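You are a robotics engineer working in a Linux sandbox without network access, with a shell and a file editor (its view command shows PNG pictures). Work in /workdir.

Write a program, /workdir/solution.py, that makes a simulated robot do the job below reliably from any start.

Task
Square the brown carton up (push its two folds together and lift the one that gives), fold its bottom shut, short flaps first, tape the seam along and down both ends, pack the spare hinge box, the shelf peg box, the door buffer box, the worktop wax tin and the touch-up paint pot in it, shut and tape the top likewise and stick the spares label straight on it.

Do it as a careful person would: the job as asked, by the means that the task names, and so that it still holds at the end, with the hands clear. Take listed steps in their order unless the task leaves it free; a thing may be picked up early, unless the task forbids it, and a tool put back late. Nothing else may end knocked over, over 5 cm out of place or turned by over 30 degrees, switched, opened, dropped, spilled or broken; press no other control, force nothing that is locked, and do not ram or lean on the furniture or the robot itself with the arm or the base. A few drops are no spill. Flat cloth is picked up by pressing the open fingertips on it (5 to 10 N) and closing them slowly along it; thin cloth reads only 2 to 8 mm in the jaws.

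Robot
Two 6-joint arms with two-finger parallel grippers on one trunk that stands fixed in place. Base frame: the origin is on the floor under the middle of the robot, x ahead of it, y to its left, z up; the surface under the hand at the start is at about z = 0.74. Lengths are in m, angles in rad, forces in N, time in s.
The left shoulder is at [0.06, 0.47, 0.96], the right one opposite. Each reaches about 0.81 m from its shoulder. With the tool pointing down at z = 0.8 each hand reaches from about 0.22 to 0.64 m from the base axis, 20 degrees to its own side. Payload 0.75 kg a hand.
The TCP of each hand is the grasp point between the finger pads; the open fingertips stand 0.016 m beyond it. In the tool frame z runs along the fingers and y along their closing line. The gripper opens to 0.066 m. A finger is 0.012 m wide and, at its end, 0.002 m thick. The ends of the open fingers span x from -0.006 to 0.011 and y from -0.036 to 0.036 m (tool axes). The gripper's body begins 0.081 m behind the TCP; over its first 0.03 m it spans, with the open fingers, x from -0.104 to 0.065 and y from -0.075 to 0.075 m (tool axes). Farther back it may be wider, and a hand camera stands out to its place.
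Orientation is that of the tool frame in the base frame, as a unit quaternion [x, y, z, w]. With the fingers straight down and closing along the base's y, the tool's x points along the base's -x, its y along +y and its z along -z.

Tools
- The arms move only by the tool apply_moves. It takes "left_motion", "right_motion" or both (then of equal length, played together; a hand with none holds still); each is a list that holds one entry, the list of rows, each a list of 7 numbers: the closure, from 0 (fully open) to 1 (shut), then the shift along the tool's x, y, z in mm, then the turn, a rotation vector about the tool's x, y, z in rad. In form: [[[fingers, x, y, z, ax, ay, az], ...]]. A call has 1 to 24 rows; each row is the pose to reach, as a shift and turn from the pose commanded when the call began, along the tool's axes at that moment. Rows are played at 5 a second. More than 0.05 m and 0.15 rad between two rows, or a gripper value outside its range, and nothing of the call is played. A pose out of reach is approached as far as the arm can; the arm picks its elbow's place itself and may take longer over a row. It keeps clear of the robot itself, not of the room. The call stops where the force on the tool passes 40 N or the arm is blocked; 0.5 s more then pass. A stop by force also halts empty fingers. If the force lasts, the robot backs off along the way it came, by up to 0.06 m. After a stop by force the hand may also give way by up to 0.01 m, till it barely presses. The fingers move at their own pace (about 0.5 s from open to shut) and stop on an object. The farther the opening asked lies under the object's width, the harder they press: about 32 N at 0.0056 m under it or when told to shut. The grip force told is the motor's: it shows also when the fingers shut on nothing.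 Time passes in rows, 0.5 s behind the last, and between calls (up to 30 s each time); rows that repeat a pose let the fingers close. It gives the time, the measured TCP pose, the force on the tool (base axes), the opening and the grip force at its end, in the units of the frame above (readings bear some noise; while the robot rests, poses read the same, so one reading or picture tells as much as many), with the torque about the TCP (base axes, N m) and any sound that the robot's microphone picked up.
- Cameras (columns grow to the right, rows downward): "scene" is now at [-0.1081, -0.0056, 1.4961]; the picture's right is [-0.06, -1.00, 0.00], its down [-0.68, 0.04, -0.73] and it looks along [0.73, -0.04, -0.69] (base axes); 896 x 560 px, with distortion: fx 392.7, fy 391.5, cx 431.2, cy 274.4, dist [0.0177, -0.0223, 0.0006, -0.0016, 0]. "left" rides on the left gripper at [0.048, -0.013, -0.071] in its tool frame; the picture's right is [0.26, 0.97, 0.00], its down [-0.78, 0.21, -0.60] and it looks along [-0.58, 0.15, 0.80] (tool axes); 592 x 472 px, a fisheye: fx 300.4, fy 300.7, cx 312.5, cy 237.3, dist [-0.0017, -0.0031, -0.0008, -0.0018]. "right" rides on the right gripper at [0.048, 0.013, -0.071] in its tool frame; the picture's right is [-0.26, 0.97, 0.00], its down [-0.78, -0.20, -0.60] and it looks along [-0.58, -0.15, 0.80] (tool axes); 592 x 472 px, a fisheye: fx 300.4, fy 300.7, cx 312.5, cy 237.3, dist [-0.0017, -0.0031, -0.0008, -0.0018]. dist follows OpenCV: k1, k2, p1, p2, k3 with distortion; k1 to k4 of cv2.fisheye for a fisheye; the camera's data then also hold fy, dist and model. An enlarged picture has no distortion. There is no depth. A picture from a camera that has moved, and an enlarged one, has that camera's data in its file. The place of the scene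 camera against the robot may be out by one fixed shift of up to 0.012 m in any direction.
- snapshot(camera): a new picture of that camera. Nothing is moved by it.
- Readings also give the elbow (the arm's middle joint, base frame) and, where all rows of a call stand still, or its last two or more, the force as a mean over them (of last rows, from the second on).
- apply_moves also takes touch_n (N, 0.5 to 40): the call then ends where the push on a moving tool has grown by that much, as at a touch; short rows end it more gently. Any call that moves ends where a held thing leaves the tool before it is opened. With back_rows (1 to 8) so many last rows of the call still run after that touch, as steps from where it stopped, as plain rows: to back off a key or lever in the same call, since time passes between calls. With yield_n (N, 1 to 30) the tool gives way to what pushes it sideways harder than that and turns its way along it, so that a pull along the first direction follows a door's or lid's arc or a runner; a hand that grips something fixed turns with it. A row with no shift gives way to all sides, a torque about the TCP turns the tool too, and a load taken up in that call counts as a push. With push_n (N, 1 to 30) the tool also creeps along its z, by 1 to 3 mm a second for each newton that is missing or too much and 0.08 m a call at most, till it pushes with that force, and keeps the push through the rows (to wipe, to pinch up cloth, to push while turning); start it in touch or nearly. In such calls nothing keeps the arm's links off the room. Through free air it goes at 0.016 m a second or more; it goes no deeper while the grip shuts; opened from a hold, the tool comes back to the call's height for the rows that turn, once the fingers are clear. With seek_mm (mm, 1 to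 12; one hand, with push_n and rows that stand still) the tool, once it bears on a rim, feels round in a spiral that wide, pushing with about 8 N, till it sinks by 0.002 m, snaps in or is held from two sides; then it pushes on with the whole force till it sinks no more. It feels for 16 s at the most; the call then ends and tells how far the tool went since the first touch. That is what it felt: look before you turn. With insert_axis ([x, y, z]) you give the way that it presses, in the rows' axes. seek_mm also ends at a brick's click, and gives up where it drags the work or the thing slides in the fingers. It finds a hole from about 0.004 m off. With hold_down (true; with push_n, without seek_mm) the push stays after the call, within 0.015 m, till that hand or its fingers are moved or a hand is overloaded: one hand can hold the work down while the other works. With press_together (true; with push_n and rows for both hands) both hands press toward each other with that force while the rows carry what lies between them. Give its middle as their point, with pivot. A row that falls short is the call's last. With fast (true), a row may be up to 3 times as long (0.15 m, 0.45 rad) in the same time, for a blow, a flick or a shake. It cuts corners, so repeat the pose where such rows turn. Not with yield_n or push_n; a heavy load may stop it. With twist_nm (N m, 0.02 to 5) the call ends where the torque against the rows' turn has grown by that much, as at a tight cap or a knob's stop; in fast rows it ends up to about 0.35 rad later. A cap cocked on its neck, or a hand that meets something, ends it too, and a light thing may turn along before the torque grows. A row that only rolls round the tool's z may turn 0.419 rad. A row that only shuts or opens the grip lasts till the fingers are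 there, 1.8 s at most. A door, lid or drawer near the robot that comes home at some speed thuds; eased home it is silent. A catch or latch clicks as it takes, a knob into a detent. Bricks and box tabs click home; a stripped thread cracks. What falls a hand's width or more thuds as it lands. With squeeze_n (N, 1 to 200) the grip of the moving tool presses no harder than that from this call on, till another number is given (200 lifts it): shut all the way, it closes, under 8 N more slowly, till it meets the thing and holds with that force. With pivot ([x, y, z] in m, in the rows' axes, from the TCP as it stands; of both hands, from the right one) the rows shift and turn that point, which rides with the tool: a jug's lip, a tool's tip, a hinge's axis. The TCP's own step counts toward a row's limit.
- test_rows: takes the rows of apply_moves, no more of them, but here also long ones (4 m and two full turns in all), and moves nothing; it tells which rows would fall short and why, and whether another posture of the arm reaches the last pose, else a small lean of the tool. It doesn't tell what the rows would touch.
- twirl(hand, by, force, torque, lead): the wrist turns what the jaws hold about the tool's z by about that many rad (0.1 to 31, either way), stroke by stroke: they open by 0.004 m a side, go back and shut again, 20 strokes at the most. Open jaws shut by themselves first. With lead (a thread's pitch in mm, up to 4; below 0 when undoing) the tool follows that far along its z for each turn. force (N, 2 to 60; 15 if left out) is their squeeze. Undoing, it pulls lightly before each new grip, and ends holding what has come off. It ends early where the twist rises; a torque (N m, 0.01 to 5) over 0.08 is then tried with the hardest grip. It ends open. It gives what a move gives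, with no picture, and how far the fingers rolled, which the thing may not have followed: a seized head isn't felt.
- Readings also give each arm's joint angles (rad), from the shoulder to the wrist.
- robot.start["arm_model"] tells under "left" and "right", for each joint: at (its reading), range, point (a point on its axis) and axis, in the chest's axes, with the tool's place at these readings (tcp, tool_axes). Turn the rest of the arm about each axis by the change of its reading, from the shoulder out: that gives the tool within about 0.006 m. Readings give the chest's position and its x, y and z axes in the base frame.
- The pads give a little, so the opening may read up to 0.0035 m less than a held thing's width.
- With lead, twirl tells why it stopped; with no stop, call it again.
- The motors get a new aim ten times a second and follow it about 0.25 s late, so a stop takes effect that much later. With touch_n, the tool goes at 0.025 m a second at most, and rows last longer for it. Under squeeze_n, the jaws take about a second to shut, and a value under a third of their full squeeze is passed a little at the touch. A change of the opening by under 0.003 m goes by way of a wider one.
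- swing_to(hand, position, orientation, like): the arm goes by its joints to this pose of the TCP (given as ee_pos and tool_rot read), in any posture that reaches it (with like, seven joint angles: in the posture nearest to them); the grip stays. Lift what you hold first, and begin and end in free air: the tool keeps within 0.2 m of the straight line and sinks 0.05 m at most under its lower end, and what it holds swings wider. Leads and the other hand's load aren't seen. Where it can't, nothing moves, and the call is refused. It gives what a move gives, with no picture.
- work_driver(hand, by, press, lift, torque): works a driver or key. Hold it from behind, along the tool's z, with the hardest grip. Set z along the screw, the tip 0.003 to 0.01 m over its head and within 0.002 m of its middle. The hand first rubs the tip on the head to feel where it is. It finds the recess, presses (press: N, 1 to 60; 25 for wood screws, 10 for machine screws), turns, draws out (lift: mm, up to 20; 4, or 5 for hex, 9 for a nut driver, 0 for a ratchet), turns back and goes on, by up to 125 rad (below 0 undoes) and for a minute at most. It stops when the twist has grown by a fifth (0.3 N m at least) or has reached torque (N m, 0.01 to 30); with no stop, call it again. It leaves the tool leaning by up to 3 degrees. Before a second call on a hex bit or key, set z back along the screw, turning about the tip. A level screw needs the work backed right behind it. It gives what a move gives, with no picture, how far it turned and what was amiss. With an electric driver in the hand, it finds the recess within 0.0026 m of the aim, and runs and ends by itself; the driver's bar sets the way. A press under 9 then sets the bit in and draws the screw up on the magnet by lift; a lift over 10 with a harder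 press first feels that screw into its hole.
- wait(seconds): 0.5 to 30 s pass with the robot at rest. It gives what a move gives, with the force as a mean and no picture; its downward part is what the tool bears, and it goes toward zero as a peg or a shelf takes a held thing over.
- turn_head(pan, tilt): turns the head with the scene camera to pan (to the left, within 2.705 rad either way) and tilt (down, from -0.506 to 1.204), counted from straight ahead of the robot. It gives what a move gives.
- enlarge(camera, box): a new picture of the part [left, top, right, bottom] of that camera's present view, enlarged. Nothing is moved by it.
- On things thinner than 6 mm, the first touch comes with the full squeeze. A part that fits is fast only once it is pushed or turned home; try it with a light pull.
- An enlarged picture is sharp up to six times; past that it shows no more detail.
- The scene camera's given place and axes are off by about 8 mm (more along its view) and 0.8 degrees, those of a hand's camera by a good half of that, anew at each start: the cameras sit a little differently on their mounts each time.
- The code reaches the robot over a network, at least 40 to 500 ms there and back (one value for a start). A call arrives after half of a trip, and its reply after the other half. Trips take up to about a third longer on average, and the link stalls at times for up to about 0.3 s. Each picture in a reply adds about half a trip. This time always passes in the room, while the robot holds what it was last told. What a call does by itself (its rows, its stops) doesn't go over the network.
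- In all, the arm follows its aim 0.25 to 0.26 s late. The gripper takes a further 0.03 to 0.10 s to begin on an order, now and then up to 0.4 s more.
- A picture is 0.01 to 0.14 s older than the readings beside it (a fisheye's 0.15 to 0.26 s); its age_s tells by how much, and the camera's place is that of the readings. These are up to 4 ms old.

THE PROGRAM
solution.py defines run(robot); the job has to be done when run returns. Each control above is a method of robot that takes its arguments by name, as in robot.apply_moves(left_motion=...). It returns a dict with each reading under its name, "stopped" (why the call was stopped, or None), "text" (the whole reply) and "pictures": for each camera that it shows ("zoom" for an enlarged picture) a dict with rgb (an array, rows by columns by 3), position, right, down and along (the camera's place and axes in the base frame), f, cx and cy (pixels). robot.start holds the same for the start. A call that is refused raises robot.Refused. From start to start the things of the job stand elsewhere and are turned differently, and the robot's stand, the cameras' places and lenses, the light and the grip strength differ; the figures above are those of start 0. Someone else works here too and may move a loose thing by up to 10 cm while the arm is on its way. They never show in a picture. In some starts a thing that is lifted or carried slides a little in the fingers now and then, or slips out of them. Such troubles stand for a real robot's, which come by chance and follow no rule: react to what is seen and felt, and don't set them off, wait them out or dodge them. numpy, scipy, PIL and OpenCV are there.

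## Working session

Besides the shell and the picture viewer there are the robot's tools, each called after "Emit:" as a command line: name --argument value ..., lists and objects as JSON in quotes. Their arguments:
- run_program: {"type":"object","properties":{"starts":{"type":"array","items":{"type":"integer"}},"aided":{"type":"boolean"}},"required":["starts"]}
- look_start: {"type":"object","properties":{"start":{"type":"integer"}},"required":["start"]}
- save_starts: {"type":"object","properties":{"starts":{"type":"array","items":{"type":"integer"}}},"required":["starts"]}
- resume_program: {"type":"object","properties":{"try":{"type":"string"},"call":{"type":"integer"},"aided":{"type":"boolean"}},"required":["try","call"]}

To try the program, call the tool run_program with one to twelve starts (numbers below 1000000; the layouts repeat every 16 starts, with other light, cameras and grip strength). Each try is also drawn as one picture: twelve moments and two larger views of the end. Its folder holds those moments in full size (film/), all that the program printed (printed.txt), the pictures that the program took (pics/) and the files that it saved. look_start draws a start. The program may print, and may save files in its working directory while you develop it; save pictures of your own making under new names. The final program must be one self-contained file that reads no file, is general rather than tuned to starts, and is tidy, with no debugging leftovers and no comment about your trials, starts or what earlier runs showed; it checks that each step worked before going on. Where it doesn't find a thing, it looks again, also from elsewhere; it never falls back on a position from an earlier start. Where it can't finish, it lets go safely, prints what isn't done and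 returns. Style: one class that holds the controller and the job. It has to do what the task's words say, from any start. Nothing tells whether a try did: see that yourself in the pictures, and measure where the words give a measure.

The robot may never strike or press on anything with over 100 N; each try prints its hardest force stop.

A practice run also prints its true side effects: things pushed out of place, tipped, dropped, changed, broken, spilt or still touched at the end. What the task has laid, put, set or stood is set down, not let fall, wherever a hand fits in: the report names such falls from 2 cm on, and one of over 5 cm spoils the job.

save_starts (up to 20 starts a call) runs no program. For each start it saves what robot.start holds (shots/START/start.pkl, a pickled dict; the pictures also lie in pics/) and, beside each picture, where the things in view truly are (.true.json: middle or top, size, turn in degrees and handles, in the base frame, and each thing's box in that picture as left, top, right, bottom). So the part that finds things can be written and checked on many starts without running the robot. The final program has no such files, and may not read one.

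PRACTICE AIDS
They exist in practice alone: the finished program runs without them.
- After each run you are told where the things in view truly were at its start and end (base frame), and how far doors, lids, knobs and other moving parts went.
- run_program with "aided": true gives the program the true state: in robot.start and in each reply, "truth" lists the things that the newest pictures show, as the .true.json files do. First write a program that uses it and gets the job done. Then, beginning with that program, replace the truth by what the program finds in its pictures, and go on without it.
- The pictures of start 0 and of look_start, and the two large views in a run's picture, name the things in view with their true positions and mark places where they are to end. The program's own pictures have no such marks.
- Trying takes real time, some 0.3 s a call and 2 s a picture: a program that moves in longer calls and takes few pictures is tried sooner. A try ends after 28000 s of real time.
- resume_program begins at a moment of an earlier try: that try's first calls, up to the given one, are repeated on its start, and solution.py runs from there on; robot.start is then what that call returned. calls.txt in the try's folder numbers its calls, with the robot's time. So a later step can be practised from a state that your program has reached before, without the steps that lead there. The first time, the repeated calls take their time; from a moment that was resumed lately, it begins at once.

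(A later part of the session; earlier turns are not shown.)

```bash
cd /workdir; cat dev/dev.py dev/steps.py; cat dev/dry.py dev/mont.py; cat solution.py
```

```text
"""development wrapper round job.Packer: state per call, truth, debug pictures"""
import sys,os,glob,pickle,json,time; sys.path.insert(0,'/workdir/dev')
import build
from job import *
import job
np.set_printoptions(precision=4,suppress=True,linewidth=170)
from base import project as proj0
D=np.radians
class Dev(Packer):
    SKIP=('robot','now','n')
    def __init__(s,robot,resume=None):
        s.n=0; s.truth={}; s.st={}
        Packer.__init__(s,robot); s.settruth(robot.start)
        if resume and robot.start['clock']>0:
            s.n=resume[1]; st={}
            with open(glob.glob(f'/workdir/runs/{resume[0]}*/state.pkl')[0],'rb') as fh:
                while True:
                    try: k,v=pickle.load(fh); st[k]=v
                    except Exception: break
            for k in sorted(st):
                if k<s.n:
                    with open('state.pkl','ab') as g: pickle.dump((k,st[k]),g)
            s.__dict__.update(pickle.loads(st[s.n]))
    def settruth(s,r):
        if isinstance(r.get('truth'),list):
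            s.truth={t['name']:t for t in r['truth']}; s.st.setdefault('seen',{}).update(s.truth)
    def save(s):
        with open('state.pkl','ab') as f: pickle.dump((s.n,pickle.dumps({k:v for k,v in s.__dict__.items() if k not in s.SKIP})),f)
    def call(s,name,**kw):
        s.n+=1; r=Packer.call(s,name,**kw)
        if name in('snapshot','enlarge'): s.settruth(r)
        s.save(); return r
    def mark(s,tag): s.save(); print(f'== {tag} [{s.n}]')
    def show(s,tag='',hands=HANDS):
        o=f'[{s.n}] {tag}'
        for h in ([hands] if isinstance(hands,str) else hands):
            o+=f' | {h[0]} {s.at(h)[:3,3].round(3)} e{(s.lag(h)*1000).round(1)} {np.degrees(np.linalg.norm(turn_between(s.at(h),s.aim[h]))):.1f}d F{np.round(s.now[h+"_ft_force"])} g{s.gap(h)*1000:.1f}'
        for l in s.now['text'].split('\n'):
            if not l.startswith(('clock','left_','right_','chest','head pan','left joints','right joints','stops so')) and 'f, cx and cy' not in l: o+=' // '+l
        print(o)
    def view(s,P,half=0.3,quiet=False):
        pic=s.st.get('scenepic')
        if pic is None: pic=s.st['scenepic']={k:v for k,v in s.call('snapshot',camera='scene')['pictures']['scene'].items() if k!='rgb'}
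        uv=proj0(pic,P)[0]; w=half*pic['f']/np.linalg.norm(np.array(P)-pic['position']); h=w*0.75
        z=s.call('enlarge',camera='scene',box=[int(v) for v in (max(uv[0]-w,0),max(uv[1]-h,0),min(uv[0]+w,896),min(uv[1]+h,560))])
        if not quiet: s.tsum()
        return z['pictures']['zoom']
    def tsum(s):
        T=s.truth; g=lambda n:T.get("brown carton "+n,{}).get("now"); c=T.get("brown carton")
        f=lambda e:" ".join(k[0].upper()+str(g(k+" "+e+" flap")) for k in ("left","right","front","back") if g(k+" "+e+" flap") is not None)
        print(f"   T[{s.n}] wall",s.wall(),"| bot",f("bottom"),"| top",f("top"),"|","" if not c else (c["centre"],c["yaw"],c["tilt"]))
    def wall(s):
        g=lambda n:s.truth.get("brown carton "+n,{}).get("now")
        return g("left wall") or g("right wall") or (g("back wall") and round(180-g("back wall"),1))
    def true_things(s):
        for n,t in s.st['seen'].items():
            if 'size' in t and 'centre' in t and not n.startswith('brown') and n!='spares label':
                s.things[n]=(flat(t['centre'],D(t['yaw'])),np.array(t['size'])/2)
    def lying(s):
        t=s.truth['brown carton']; a=heading(D(t['yaw'])); return np.array([*t['centre'][:2],0.74]),a,np.cross(Z,a)
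    def choose(s,hand,paths,closure=None,without=(),**kw):
        try: return Packer.choose(s,hand,paths,closure,without,**kw)
        except Trouble:
            names=['table']+[n for n in s.things if n not in without]+['other']
            for p in paths[:8]:
                room,tr=best_track(hand,p)
                c=None if tr is None else s.clearances(hand,tr,closure,without).min(axis=0)
                print('# room',round(room,2),None if tr is None else (len(tr),{n:round(float(v),3) for n,v in zip(names,c) if v<0.01}))
            raise
from dev import *
def park(s):
    s.things['wall']=(pose([0.9,0,1.0]),np.array([0.1,1,0.5]))
    s.travel('left',tool([0.3,0.45,1.08],-Z,Y)); s.travel('right',tool([0.28,-0.62,1.08],-Z,Y))
    s.call('snapshot',camera='scene'); s.true_things()
def flatbox(s,C,a,h=0.013): s.things['carton']=(flat(C+0.085*a+h/2*Z,np.arctan2(a[1],a[0])),np.array([0.205,0.135,h/2]))
def crack(s,C,a,b,top=40):
    flatbox(s,C,a); tl=D(30); tr=D(58)
    L=tip(C-0.008*a-0.15*b,-Z*np.cos(tl)+b*np.sin(tl),-a); R=tip(C+0.305*a-0.075*b,-Z*np.cos(tr)-a*np.sin(tr),Z,0.034)
    s.grip(1,'left'); s.travel('right',[shift(R,0.05*Z),R]); s.travel('left',[shift(L,0.04*Z),L])
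    s.move({'left':shift(L,0.004*Z),'right':shift(R,0.0005*Z)},step=0.01)
    s.by('left',-0.012*Z,step=0.005); L=shift(L,Z*(s.at('left')[2,3]+0.0005-L[2,3])); s.go('left',L,step=0.005)
    s.by('right',-0.035*a,step=0.004); s.by('left',0.026*b,step=0.004); s.by('left',-0.018*Z,step=0.004)
    R=s.aim['right']
    s.go('right',[shift(R,0.155*((np.cos(t)-1)*a+(np.sin(t)-0.035)*Z)) for t in D(np.linspace(2,top,5)[1:])],step=0.015)
def foldhand(O,a,ph,hmin=0.13):
    w=np.array([0.24+0.17*np.cos(ph),0.17*np.sin(ph)]); d=np.linalg.norm(w); h=max(w[1],hmin) if ph<np.pi/2 else w[1]
    el=np.arcsin(h/d)-np.arctan2(w[1],w[0])+ph/2; z=-a*np.cos(el)-Z*np.sin(el)
    return tip(O+a*np.sqrt(d*d-h*h)+(h+0.004)*Z+z*min(0.075,0.028/np.tan(ph/2)),z,Z)
def kframe(p,a,h): return pose(p,np.column_stack([a,h,np.cross(a,h)]))
def standup(s,C,a,b,ph,goal,a1):
    e=np.array([np.cos(ph),0,np.sin(ph)]); K0=along(kframe(C+0.002*Z,a,b),0.085*e); K2=kframe([*goal,0.74+0.135],a1,-Z)
    s.things['carton']=(K0,np.array([0.12+0.085*e[0],0.135,0.087*e[2]]))
    path=[shift(K0,0.03*Z)]+[between(K0,K2,t) for t in np.linspace(0,1,7)[1:]]
    for T,z in zip(path[1:],(0.90,0.92,0.925,0.925,0.92,0.895)): T[2,3]=z
    path.append(K2); c=[]
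    for p in (35,40,45,50):
      for sg in (1,-1):
        g=tool([0.12,-0.108,0],np.cos(D(p))*Y-np.sin(D(p))*e,sg*np.cross(Y,e))
        P=[along(K0@g,[0,0,-0.06]),K0@g]+[K@g for K in path]; c.append(P+[along(P[-1],[0,0,-0.05])])
    P=c[s.choose('right',c,0.4,('carton',))]
    s.grip(0.3,'right'); s.travel('right',P); s.go('right',P[1],step=0.015); s.grip(1,'right'); s.show('grip','right')
    s.go('right',P[2:-2]); s.go('right',P[-2],step=0.005); s.grip(0.3,'right'); s.go('right',P[-1],step=0.015)
    s.things['carton']=(K2,np.array([0.12+0.085*e[0],0.135,0.087*e[2]]))
def tube(s,base=0.74):
    """corners FL,FR,BR,BL of the standing tube from truth"""
    t=s.st['seen']['brown carton']; a=heading(D(t['yaw'])); up=s.st.get('up',-1); n=np.cross(a,up*Z); ph=D(s.wall() or s.st.get('ph',90)); s.st['ph']=np.degrees(ph)
    e=np.cos(ph)*a+np.sin(ph)*n; F=np.array([*t['centre'][:2],0]); c=np.array([F-0.12*a,F+0.12*a,F+0.12*a+0.17*e,F-0.12*a+0.17*e])
    return c,a,e
def flap_pt(Hn,m,ang,r,off=0.0):
    return Hn+r*(np.sin(ang)*m+np.cos(ang)*Z)+off*(-np.cos(ang)*m+np.sin(ang)*Z)
def tubethings(s,c,a,e,zh=0.925):
    s.things.pop('carton',None); n=unit(e-a*(a@e))
    for k,(p,q) in dict(F=(0,1),B=(3,2)).items():
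        s.things['flap'+k]=(flat((c[p]+c[q])/2+(0.74+zh+0.084)/2*Z,np.arctan2(a[1],a[0])),np.array([0.12,0.002,(zh+0.084-0.74)/2]))
def shortpath(s,Hf,w,m,fwd,zh,top=100,d0=0.03):
    """Hf: hinge end at the held side, w: along the hinge, m: inward"""
    out=[]
    for sg in (1,-1):
      for el0 in (75,65,55):
        P=[]
        for t,off in [(0,0.035)]+[(t,0.006) for t in range(0,top+1,10)]:
            k=np.clip((t-30)/40,0,1); el=D(el0+(88-el0)*np.clip(t/90,0,1)); d=d0+(0.085-d0)*k
            P.append(tip(flap_pt(Hf+d*w+zh*Z,m,D(t),0.062,off*np.cos(D(min(t,90)))),fwd*np.cos(el)-Z*np.sin(el),sg*w))
        out.append([shift(P[0],0.05*Z)]+P)
    return out[s.choose('right',out,1,near=0.01)]
def ang(s,n): return s.st['seen']['brown carton '+n]['now']
def wedgepath(Hn,m,top,w):
    P=[]
    for t in list(range(0,top+1,10)):
        el=D(np.interp(t,[0,20,70],[30,32,88])); z=-m*np.cos(el)-Z*np.sin(el); dn=m*np.sin(el)-Z*np.cos(el)
        p=flap_pt(Hn,m,D(t),0.081)+0.025*z-0.013*dn if el+D(t)<np.pi/2 else flap_pt(Hn,m,D(t),0.06,0.004)
        P.append(tip(p,z,w))
    return [shift(P[0],0.04*Z)]+P
def farcrease(Hn,m,e,tilt=30,side=33):
    """poses by the place of the inner fingertip"""
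    z=unit(-Z-np.tan(D(tilt))*m-np.tan(D(side))*e); T=tool([0,0,0],z,m)
    if T[:3,0]@e<0: T=tool([0,0,0],z,-m)
    y=T[:3,1]*np.sign(T[:3,1]@m)
    return lambda x,h,g=0.066: shift(T,Hn+x*m+h*Z-0.016*z-y*g/2)
ROLLER=np.array([0.142,-0.0505,0.0]); GRIP=tool([-0.078,-0.017,-0.004],[np.cos(D(27)),0,-np.sin(D(27))],Y)
GUN=np.array([[0.02,0,-0.004,0.03],[0.036,0.01,0,0.058],[0.142,-0.051,0.012,0.017],[0.142,-0.051,-0.012,0.017],[0.1,-0.03,0,0.03],[-0.14,-0.017,0,0.02]])
def gunat(P,pitch,fwd):
    u=np.cos(pitch)*fwd-np.sin(pitch)*Z; v=np.sin(pitch)*fwd+np.cos(pitch)*Z
    return along(pose(P,np.column_stack([u,v,np.cross(u,v)])),-ROLLER)@GRIP
def takegun(s,G):
    T=G@GRIP; s.grip(0,'right'); s.things.pop('blue tape gun',None); s.travel('right',[shift(T,0.1*Z),T])
    s.go('right',shift(T,0.04*Z)); s.go('right',T,step=0.01); s.grip(1,'right')
    s.load['right']=(4.5,np.c_[put(inverse(GRIP),GUN[:,:3]),GUN[:,3]]); s.nose['right']=put(inverse(GRIP),ROLLER); s.by('right',0.2*Z,step=0.02)
def roller(s): return put(s.at('right'),s.nose['right'])
def holdpose(p,f,el): return tip(p,f*np.cos(D(el))-Z*np.sin(D(el)),np.cross(Z,f))
def geo(s,top=0.931):
    c,a,e=tube(s); n=np.cross(a,-Z); O=c.mean(axis=0)+top*Z; f=-a
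    s.things['carton']=(flat(O-0.095*Z,np.arctan2(f[1],f[0])),np.array([0.12,0.085,0.095])); return O,f,n
def rshow(s,tag,O,f):
    d=(roller(s)-O)*1000; n=np.cross(f,Z); F=np.array(s.now['right_ft_force'])
    print(f'[{s.n}] {tag} roller {d@f:.0f} {d@n:.0f} {d[2]:.0f} F {F@f:.0f} {F@n:.0f} {F[2]:.0f}', s.now['text'].split('\n')[-1][:150] if 'sound' in s.now['text'] or 'heard' in s.now['text'] else '')
HANDLE=np.array([-0.0943,-0.0168,-0.004])
def guntruth(s,guess=None):
    t=s.truth.get('blue tape gun')
    if t is None: return None
    G0=guess if guess is not None else s.at('right')@inverse(GRIP); c=np.array(t['centre']); h=np.array(t['handles'][0])
    def res(x):
        R=Rotation.from_rotvec(x).as_matrix()@G0[:3,:3]
        return np.r_[(R@HANDLE-(h-c))/0.0005,wrap(np.arctan2(R[1,0],R[0,0])-D(t['yaw']))/0.008*np.hypot(R[0,0],R[1,0]),(np.arccos(np.clip(R[2,2],-1,1))-D(t['tilt']))/0.008]
    r=least_squares(res,np.zeros(3)); G=pose(c,Rotation.from_rotvec(r.x).as_matrix()@G0[:3,:3]); s.st['gunfit']=r.cost
    return G
def gunpose(P,pitch,fwd): return gunat(P,pitch,fwd)@inverse(GRIP)
def fixgun(s):
    if type(s.robot).__name__=='Mock' and 'held' in s.st: return
    G=guntruth(s); s.st['held']=inverse(s.aim['right'])@G; s.nose['right']=put(s.st['held'],ROLLER)
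def tshow(s,tag,half=0.16,V=None):
    c,a,e=tube(s); O=c.mean(axis=0)+s.st.get('top',0.931)*Z
    s.view(O+0.04*Z if V is None else V,half,True); G=guntruth(s); c,a,e=tube(s); O=c.mean(axis=0)+s.st.get('top',0.931)*Z; f=-a*np.sign(-a[0]); n=np.cross(f,Z)
    d=(put(G,ROLLER)-O)*1000; F=np.array(s.now['right_ft_force']); w=G[:3,2]; u=G[:3,0]; g=lambda n:s.truth.get("brown carton "+n,{}).get("now"); e='bottom' if s.st.get('up',-1)<0 else 'top'
    print(f'[{s.n}] {tag} roller {d@f:.0f} {d@n:.0f} {d[2]:.0f} pitch {np.degrees(np.arctan2(-u[2],u@f)):.0f} w {np.degrees(w@f):.0f} {np.degrees(w[2]):.0f} F {F@f:.0f} {F@n:.0f} {F[2]:.0f} g{s.gap("right")*1000:.1f} | O {O[:2].round(3)} {np.degrees(np.arctan2(f[1],f[0])):.0f} F{g("front "+e+" flap")} B{g("back "+e+" flap")}',[k for k in s.truth if 'tape' in k and 'gun' not in k])
def sounds(s): 
    l=[l for l in s.now['text'].split('\n') if not l.startswith(('clock','left_','right_','chest','head pan','left joints','right joints','stops so')) and 'f, cx and cy' not in l]
    if l: print('   //',l)
EYE={'left':(np.array([0.048,-0.013,-0.071]),unit([-0.58,0.15,0.80])),'right':(np.array([0.048,0.013,-0.071]),unit([-0.58,-0.15,0.80]))}
def handlook(s,hand,target,places,half=0.1,off=(0,0,0)):
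    c=[]
    for p in places:
        v=unit(target-p); R0=Rotation.align_vectors([v],[unit(EYE[hand][1]+np.array(off))])[0]
        for r in range(0,360,20):
            R=(Rotation.from_rotvec(v*D(r))*R0).as_matrix(); c.append([pose(p-R@EYE[hand][0],R)])
    s.travel(hand,c[s.choose(hand,c)])
    pic=s.call('snapshot',camera=hand)['pictures'][hand]; uv=proj0(pic,target)[0]; w=half*pic['f']/np.linalg.norm(target-pic['position']); h=w*0.8
    return s.call('enlarge',camera=hand,box=[int(v) for v in (max(uv[0]-w,0),max(uv[1]-h,0),min(uv[0]+w,592),min(uv[1]+h,472))])
def putgun(s,G):
    T=G@GRIP; s.travel('right',[shift(T,0.08*Z),T]); s.go('right',shift(T,0.015*Z),step=0.015); s.go('right',T,step=0.004)
    del s.load['right']; s.nose['right']=TIP*Z; s.go('right',T); s.grip(0,'right'); s.by('right',0.1*Z)
def flippaths(C0,f0,C1,f1,sense,hand,roll,el=14,lift=0.935):
    """C: place of the pinch's middle at the start and the end"""
    k=1 if hand=='left' else -1; P=[]
    def at(C,f,t,el,out):
        n=np.cross(f,Z); T=tip(C-k*(0.087+out)*n,k*n,roll*f); p=C-k*(0.087+out)*n
        T=turned(T,n,sense*t,p); y=T[:3,1]; y=y*np.sign(np.cross(y,k*n)[2]+1e-9)
        return turned(T,y,-D(el),p)
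    P=[at(C0,f0,0,el,0.03),at(C0,f0,0,el,0)]
    for t in np.linspace(0,1,9):
        C=C0*(1-t)+C1*t; C[2]=lift; f=unit(f0*(1-t)+f1*t); P.append(at(C,f,np.pi*t,el*np.cos(np.pi*t)**2,0))
    return P+[at(C1+0.012*Z,f1,np.pi,el,0),at(C1,f1,np.pi,el,0),at(C1,f1,np.pi,el,0.03)]
"""kinematic mock: python3 dev/dry.py START [r]"""
import sys,runpy,io,contextlib,traceback; sys.path.insert(0,'/workdir/dev')
from dev import *
import dev
from layouts import truth
class Mock:
    class Refused(Exception): pass
    def __init__(s,n,resume):
        s.start=pickle.load(open(f'/workdir/shots/{n%16}/start.pkl','rb')); s.start['truth']=list(truth(n%16).values()); s.pics=s.start['pictures']; s.r=dict(s.start)
        if resume: s.start['clock']=1
    def reply(s,**kw):
        c=s.ctl; r=dict(s.r,stopped=None,text='',truth=list(c.truth.values()),**kw)
        for h in HANDS:
            T=c.aim[h]; q=c.q[h]*([-1,1,1,-1,1,-1] if h=='left' else 1)
            r[h+'_ee_pos']=T[:3,3].tolist(); r[h+'_tool_rot']=Rotation.from_matrix(T[:3,:3]).as_quat().tolist(); r[h+'_joint angles']=np.insert(q,2,0).tolist()
            r[h+'_finger_gap']=0.066*(1-c.closure[h])
        return r
    def apply_moves(s,**kw):
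        for h in HANDS:
            P=np.eye(4)
            for r in kw.get(h+'_motion',[[]])[0]:
                T=pose(np.array(r[1:4])/1000,Rotation.from_rotvec(r[4:]).as_matrix())
                if steps(P,T,0.05,0.15)>1: print('ROW TOO LONG',h,s.ctl.n)
                P=T
        return s.reply()
    def snapshot(s,camera): return s.reply(pictures={camera:s.pics[camera]})
    def enlarge(s,camera,box): return s.reply(pictures={'zoom':s.pics[camera]})
    def wait(s,**kw): return s.reply()
    def turn_head(s,**kw): return s.reply()
os.makedirs('/workdir/tmp/dry',exist_ok=True); os.chdir('/workdir/tmp/dry'); open('state.pkl','wb').close()
m=Mock(int(sys.argv[1]),len(sys.argv)>2); init=Dev.__init__
def hook(s,robot,*a,**k):
    m.ctl=s; init(s,robot,*a,**k); s.now=m.reply()
Dev.__init__=hook
o=io.StringIO(); t0=time.time()
try:
    with contextlib.redirect_stdout(o): runpy.run_path('/workdir/solution.py')['run'](m)
    print('dry ok',m.ctl.n,round(time.time()-t0,1),'s')
except Exception:
    print(o.getvalue()[-300:]); print('\n'.join(l for l in traceback.format_exc().split('\n') if '^^' not in l and '~~' not in l)[-800:])
print('\n'.join([l for l in o.getvalue().split('\n') if l.startswith(('WARN','ROW','#'))][:25]))
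import sys,glob,re
from PIL import Image, ImageDraw
# mont.py run pattern(s) [cols] [width]
run=sorted(glob.glob(f'/workdir/runs/{sys.argv[1]}*'))[-1] if sys.argv[1]!='last' else sorted(glob.glob('/workdir/runs/*'),key=lambda d:int(d.split('/')[-1].split('_')[0]))[-1]
sel=sys.argv[2]; cols=int(sys.argv[3]) if len(sys.argv)>3 else 3; w=int(sys.argv[4]) if len(sys.argv)>4 else 560
fs=sorted(glob.glob(run+'/pics/*.png'),key=lambda f:int(f.split('/')[-1].split('_')[0]))
if sel=='film': fs=sorted(glob.glob(run+'/film/*.png'))
elif sel=='all': fs=[f for f in fs if not f.split('/')[-1].startswith('000')]
elif sel in('zoom','scene','left','right'): fs=[f for f in fs if sel in f.split('/')[-1] and not f.split('/')[-1].startswith('000')]
elif sel.startswith('-'): fs=fs[int(sel):]
else:
    want=set()
    for a in sel.split(','):
        if '-' in a: x,y=a.split('-'); want|=set(range(int(x),int(y)+1))
        else: want.add(int(a))
    fs=[f for f in fs if int(f.split('/')[-1].split('_')[0]) in want]
ims=[Image.open(f).convert('RGB') for f in fs]; ims=[i.resize((w,int(i.height*w/i.width)),Image.LANCZOS) for i in ims]
h=max(i.height for i in ims); W=Image.new('RGB',(w*min(cols,len(ims)),h*((len(ims)+cols-1)//cols)))
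for k,(i,f) in enumerate(zip(ims,fs)):
    ImageDraw.Draw(i).text((3,3),f.split('/')[-1][:-4],fill=(255,255,0),stroke_width=1,stroke_fill=(0,0,0)); W.paste(i,((k%cols)*w,(k//cols)*h))
W.save('/workdir/tmp/m.png'); print(run,len(ims),W.size)
import sys; sys.path.insert(0,'/workdir/dev')
from steps import *
def run(robot):
    s=Dev(robot,('058',302)); O,f,n=geo(s)
    g=lambda x,h,p: gunpose(O+x*f+h*Z,D(p),f)@inverse(s.st['held'])
    def rep(k):
        sounds(s); l=s.lag('right')*1000; r=(roller(s)-put(s.aim['right'],s.nose['right']))*1000; print(f'     lag {l@f:.1f} {l[2]:.1f} nose {r@f:.1f} {r[2]:.1f}'); tshow(s,k,0.1,O-0.12*f-0.02*Z)
    for x,h in ((-0.132,-0.018),(-0.127,-0.016),(-0.122,-0.014),(-0.117,-0.012),(-0.117,-0.022),(-0.117,-0.032),(-0.117,-0.045),(-0.117,-0.06)):
        s.go('right',g(x,h,26),step=0.005,turn=0.04,push=5*f); rep(x)
    s.go('right',g(-0.124,-0.06,40),step=0.005,turn=0.04,push=5*f); rep('cut')
    s.go('right',g(-0.13,-0.06,49),step=0.005,turn=0.04,push=5*f); rep('cut')
    s.go('right',[g(-0.165,-0.055,49),g(-0.17,0.07,50)],step=0.012); rep('off')
```

View /workdir/start0/pics/000_scene.png

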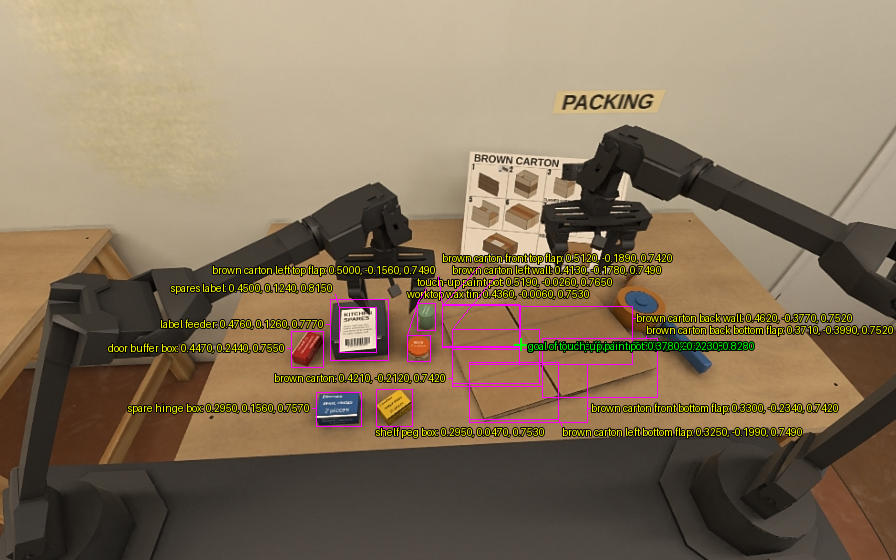

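View /workdir/tmp/m.png

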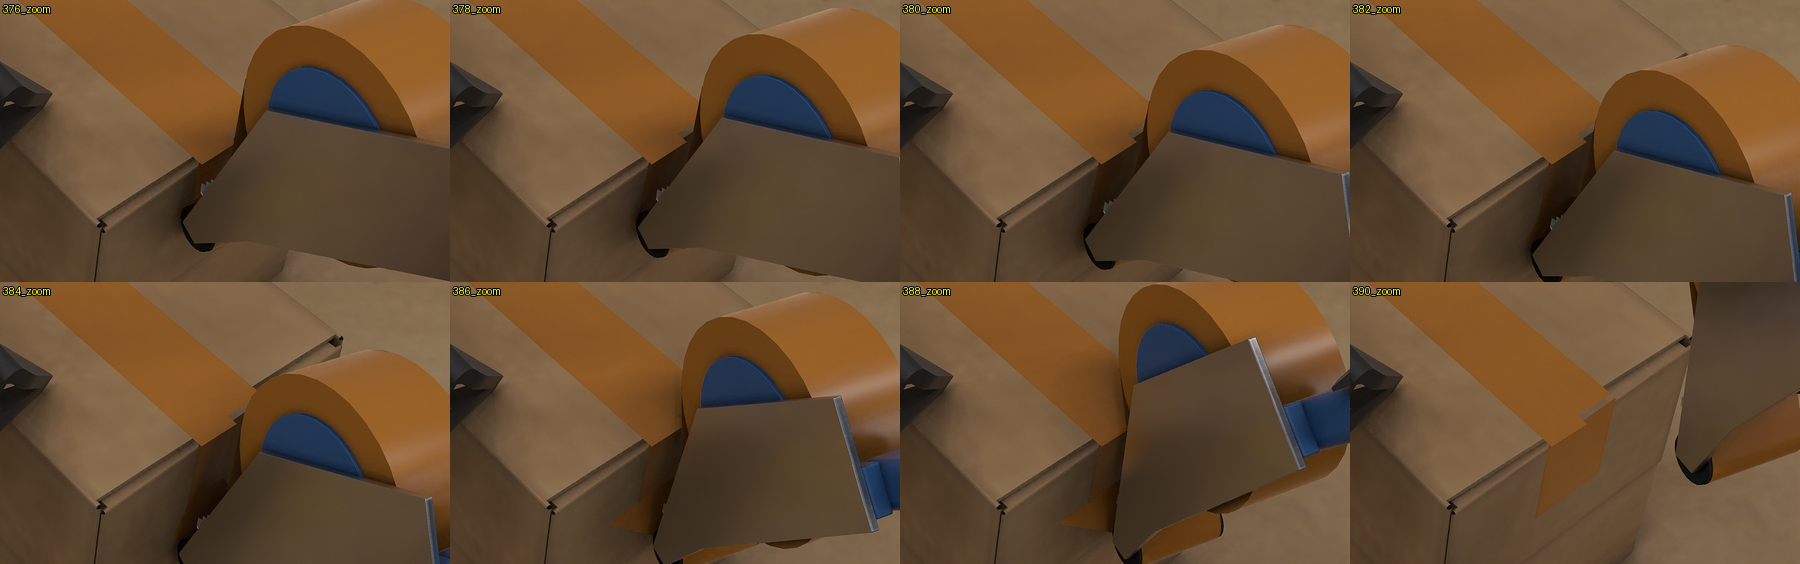

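```bash
cd /workdir; ls runs | tail -30; ls runs/063*; ls runs/053*; cat dev/base.py | head -80; cat dev/layouts.py; python3 dev/layouts.py
```

```text
034_start13
035_start13
036_start13
037_start13
038_start13
039_start13
040_start13
041_start13
042_start13
043_start13
044_start13
045_start13
046_start13
047_start13
048_start13
049_start13
050_start13
051_start13
052_start13
053_start13
054_start13
055_start13
056_start13
057_start13
058_start13
059_start13
060_start13
061_start13
062_start13
063_start13
calls.txt
film
film.png
pics
printed.txt
solution.py
state.pkl
calls.txt
film
film.png
pics
printed.txt
solution.py
state.pkl
import numpy as np, os, sys, time, pickle, glob, json
from scipy.spatial.transform import Rotation as Rot
import cv2
from kin import *
np.set_printoptions(precision=4, suppress=True, linewidth=160)
def unit(v): v=np.asarray(v,float); return v/np.linalg.norm(v)
def pose(p,R):
    T=np.eye(4); T[:3,:3]=R; T[:3,3]=p; return T
def frame(p,z,y=None,x=None):
    z=unit(z)
    if y is not None:
        y=np.asarray(y,float); y=unit(y-z*(y@z)); x=np.cross(y,z)
    else:
        x=np.asarray(x,float); x=unit(x-z*(x@z)); y=np.cross(z,x)
    return pose(p,np.column_stack([x,y,z]))
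def shift(T,d):
    T=T.copy(); T[:3,3]+=d; return T
def along(T,d):
    return shift(T,T[:3,:3]@np.asarray(d,float))
def turned(T,axis,ang,about=None):
    R=Rot.from_rotvec(unit(axis)*ang).as_matrix(); c=T[:3,3] if about is None else np.asarray(about)
    return pose(c+R@(T[:3,3]-c),R@T[:3,:3])
def between(A,B,t):
    rv=Rot.from_matrix(B[:3,:3]@A[:3,:3].T).as_rotvec()
    return pose(A[:3,3]*(1-t)+B[:3,3]*t,Rot.from_rotvec(rv*t).as_matrix()@A[:3,:3])
def apart(A,B):
    return np.linalg.norm(A[:3,3]-B[:3,3]), Rot.from_matrix(B[:3,:3]@A[:3,:3].T).magnitude()
def down(p,yaw=0.): return pose(p,Rz(yaw)@np.diag([-1.,1,-1]))
D=np.radians
HANDS=('left','right')
class Base:
    def __init__(s,robot):
        s.robot=robot; s.r=robot.start; s.n=0; s.t0=time.time()
        s.st={}
        s.cmd={h:s.at(h) for h in HANDS}; s.grip={h:0. for h in HANDS}
        if s.r.get('clock',0)>0 or 'left_ee_pos' not in s.r: s.load()
    def key(s): return np.array([s.r['clock']*0.01,*s.r['left_ee_pos'],*s.r['right_ee_pos'],s.r['left_finger_gap'],s.r['right_finger_gap']])
    def load(s):
        k=s.key(); best=(1e9,None,None)
        for f in sorted(glob.glob('/workdir/runs/*/state.pkl'),key=os.path.getmtime)[-60:]:
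            with open(f,'rb') as fh:
                while True:
                    try: kk,v=pickle.load(fh)
                    except Exception: break
                    if not isinstance(kk,str) and np.abs(kk-k).sum()<=best[0]: best=(np.abs(kk-k).sum(),v,f)
        if best[0]<0.03: s.cmd,s.grip,s.st=pickle.loads(best[1])
        print('state',best[2],round(best[0],4))
    def save(s):
        with open('state.pkl','ab') as f: pickle.dump((s.key(),pickle.dumps((s.cmd,s.grip,s.st))),f)
    def call(s,name,**kw):
        s.save()
        r=getattr(s.robot,name)(**kw); s.n+=1
        if 'left_ee_pos' in r: s.r=r
        return r
    def at(s,h): return pose(s.r[h+'_ee_pos'],Rot.from_quat(s.r[h+'_tool_rot']).as_matrix())
    def q(s,h): return q6(h,s.r[h+'_joint angles'])
    def force(s,h): return np.array(s.r[h+'_ft_force'])
    def gap(s,h): return s.r[h+'_finger_gap']
    def show(s,tag='',hands=HANDS):
        o=f'[{s.n} t={s.r["clock"]}] {tag}'
        for h in hands:
            e=s.at(h)[:3,3]-s.cmd[h][:3,3]
            o+=f' | {h[0]} {s.at(h)[:3,3].round(3)} err {(e*1000).round(0)} {np.degrees(apart(s.at(h),s.cmd[h])[1]):.1f}d F{s.force(h)} gap {s.gap(h)}'
        if s.r.get('stopped'): o+=' STOP '+str(s.r['stopped'])[:(30 if 'as much as was asked' in s.r['stopped'] else 300)]
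        for l in s.r['text'].split('\n'):
            if not l.startswith(('stopped in','clock','left_','right_','chest','head pan','left joints','right joints')): o+=' // '+l
        print(o)
    def swing(s,h,T,like=None):
        if like is None:
            sol=[q for q in ik(h,T) if margin(q)>0]
            if sol: like=min(sol,key=lambda q:np.abs(q-s.q(h)).sum())
        kw={} if like is None else {'like':[float(v) for v in q7(h,like)]}
        s.call('swing_to',hand=h,position=T[:3,3].tolist(),orientation=Rot.from_matrix(T[:3,:3]).as_quat().tolist(),**kw)
        s.cmd[h]=T.copy(); s.save()
    def go(s,left=None,right=None,step=0.04,turn=0.14,gl=None,gr=None,hold=0,**kw):
        """left/right: a pose or list of poses (equal length when both)"""
        P={h:([p] if isinstance(p,np.ndarray) else list(p)) for h,p in zip(HANDS,(left,right)) if p is not None}
        for h,g in zip(HANDS,(gl,gr)):
            if g is not None:
                s.grip[h]=g
import json,glob,numpy as np,cv2,pickle
def truth(s):
    o={}
    for f in sorted(glob.glob(f'/workdir/shots/{s}/pics/000_*.true.json')):
        d=json.load(open(f))
        for t in (d if isinstance(d,list) else d.get('things',d)): o[t['name']]=t
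    return o
if __name__=='__main__':
  from base import *
  tiles=[]
  for s in range(16):
    T=truth(s); pic=loadpic(f'/workdir/shots/{s}/pics/000_scene')
    res=0.003; xs=np.arange(0.95,0.1,-res); ys=np.arange(0.5,-0.85,-res)
    P=np.stack([xs[:,None]+0*ys,0*xs[:,None]+ys,0.74+0*xs[:,None]*ys],-1)
    uv=project(pic,P.reshape(-1,3)).reshape(len(xs),len(ys),2).astype(np.float32)
    im=cv2.remap(pic['rgb'],uv[...,0],uv[...,1],cv2.INTER_LINEAR)
    px=lambda p:(int((0.5-p[1])/res),int((0.95-p[0])/res))
    for x in (0.2,0.4,0.6,0.8): im[int((0.95-x)/res),::5]=255
    for y in (-0.6,-0.4,-0.2,0,0.2,0.4): im[::5,int((0.5-y)/res)]=255
    for n,t in T.items():
        if 'size' in t and 'centre' in t and n!='spares label':
            c=np.array(t['centre'][:2]); a=np.array([np.cos(D(t['yaw'])),np.sin(D(t['yaw']))]); b=np.array([-a[1],a[0]]); w,h=np.array(t['size'][:2])/2
            if n=='brown carton': c=c+0.085*a; w,h=0.205,0.1345
            cv2.polylines(im,[np.array([px(c+i*w*a+j*h*b) for i,j in((1,1),(1,-1),(-1,-1),(-1,1))])],True,(0,255,255),1)
    cv2.putText(im,str(s),(3,18),0,0.6,(255,255,0),2); tiles.append(im)
  cv2.imwrite('/workdir/tmp/m.png',np.vstack([np.hstack(tiles[i:i+4]) for i in range(0,16,4)])[...,::-1])
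```

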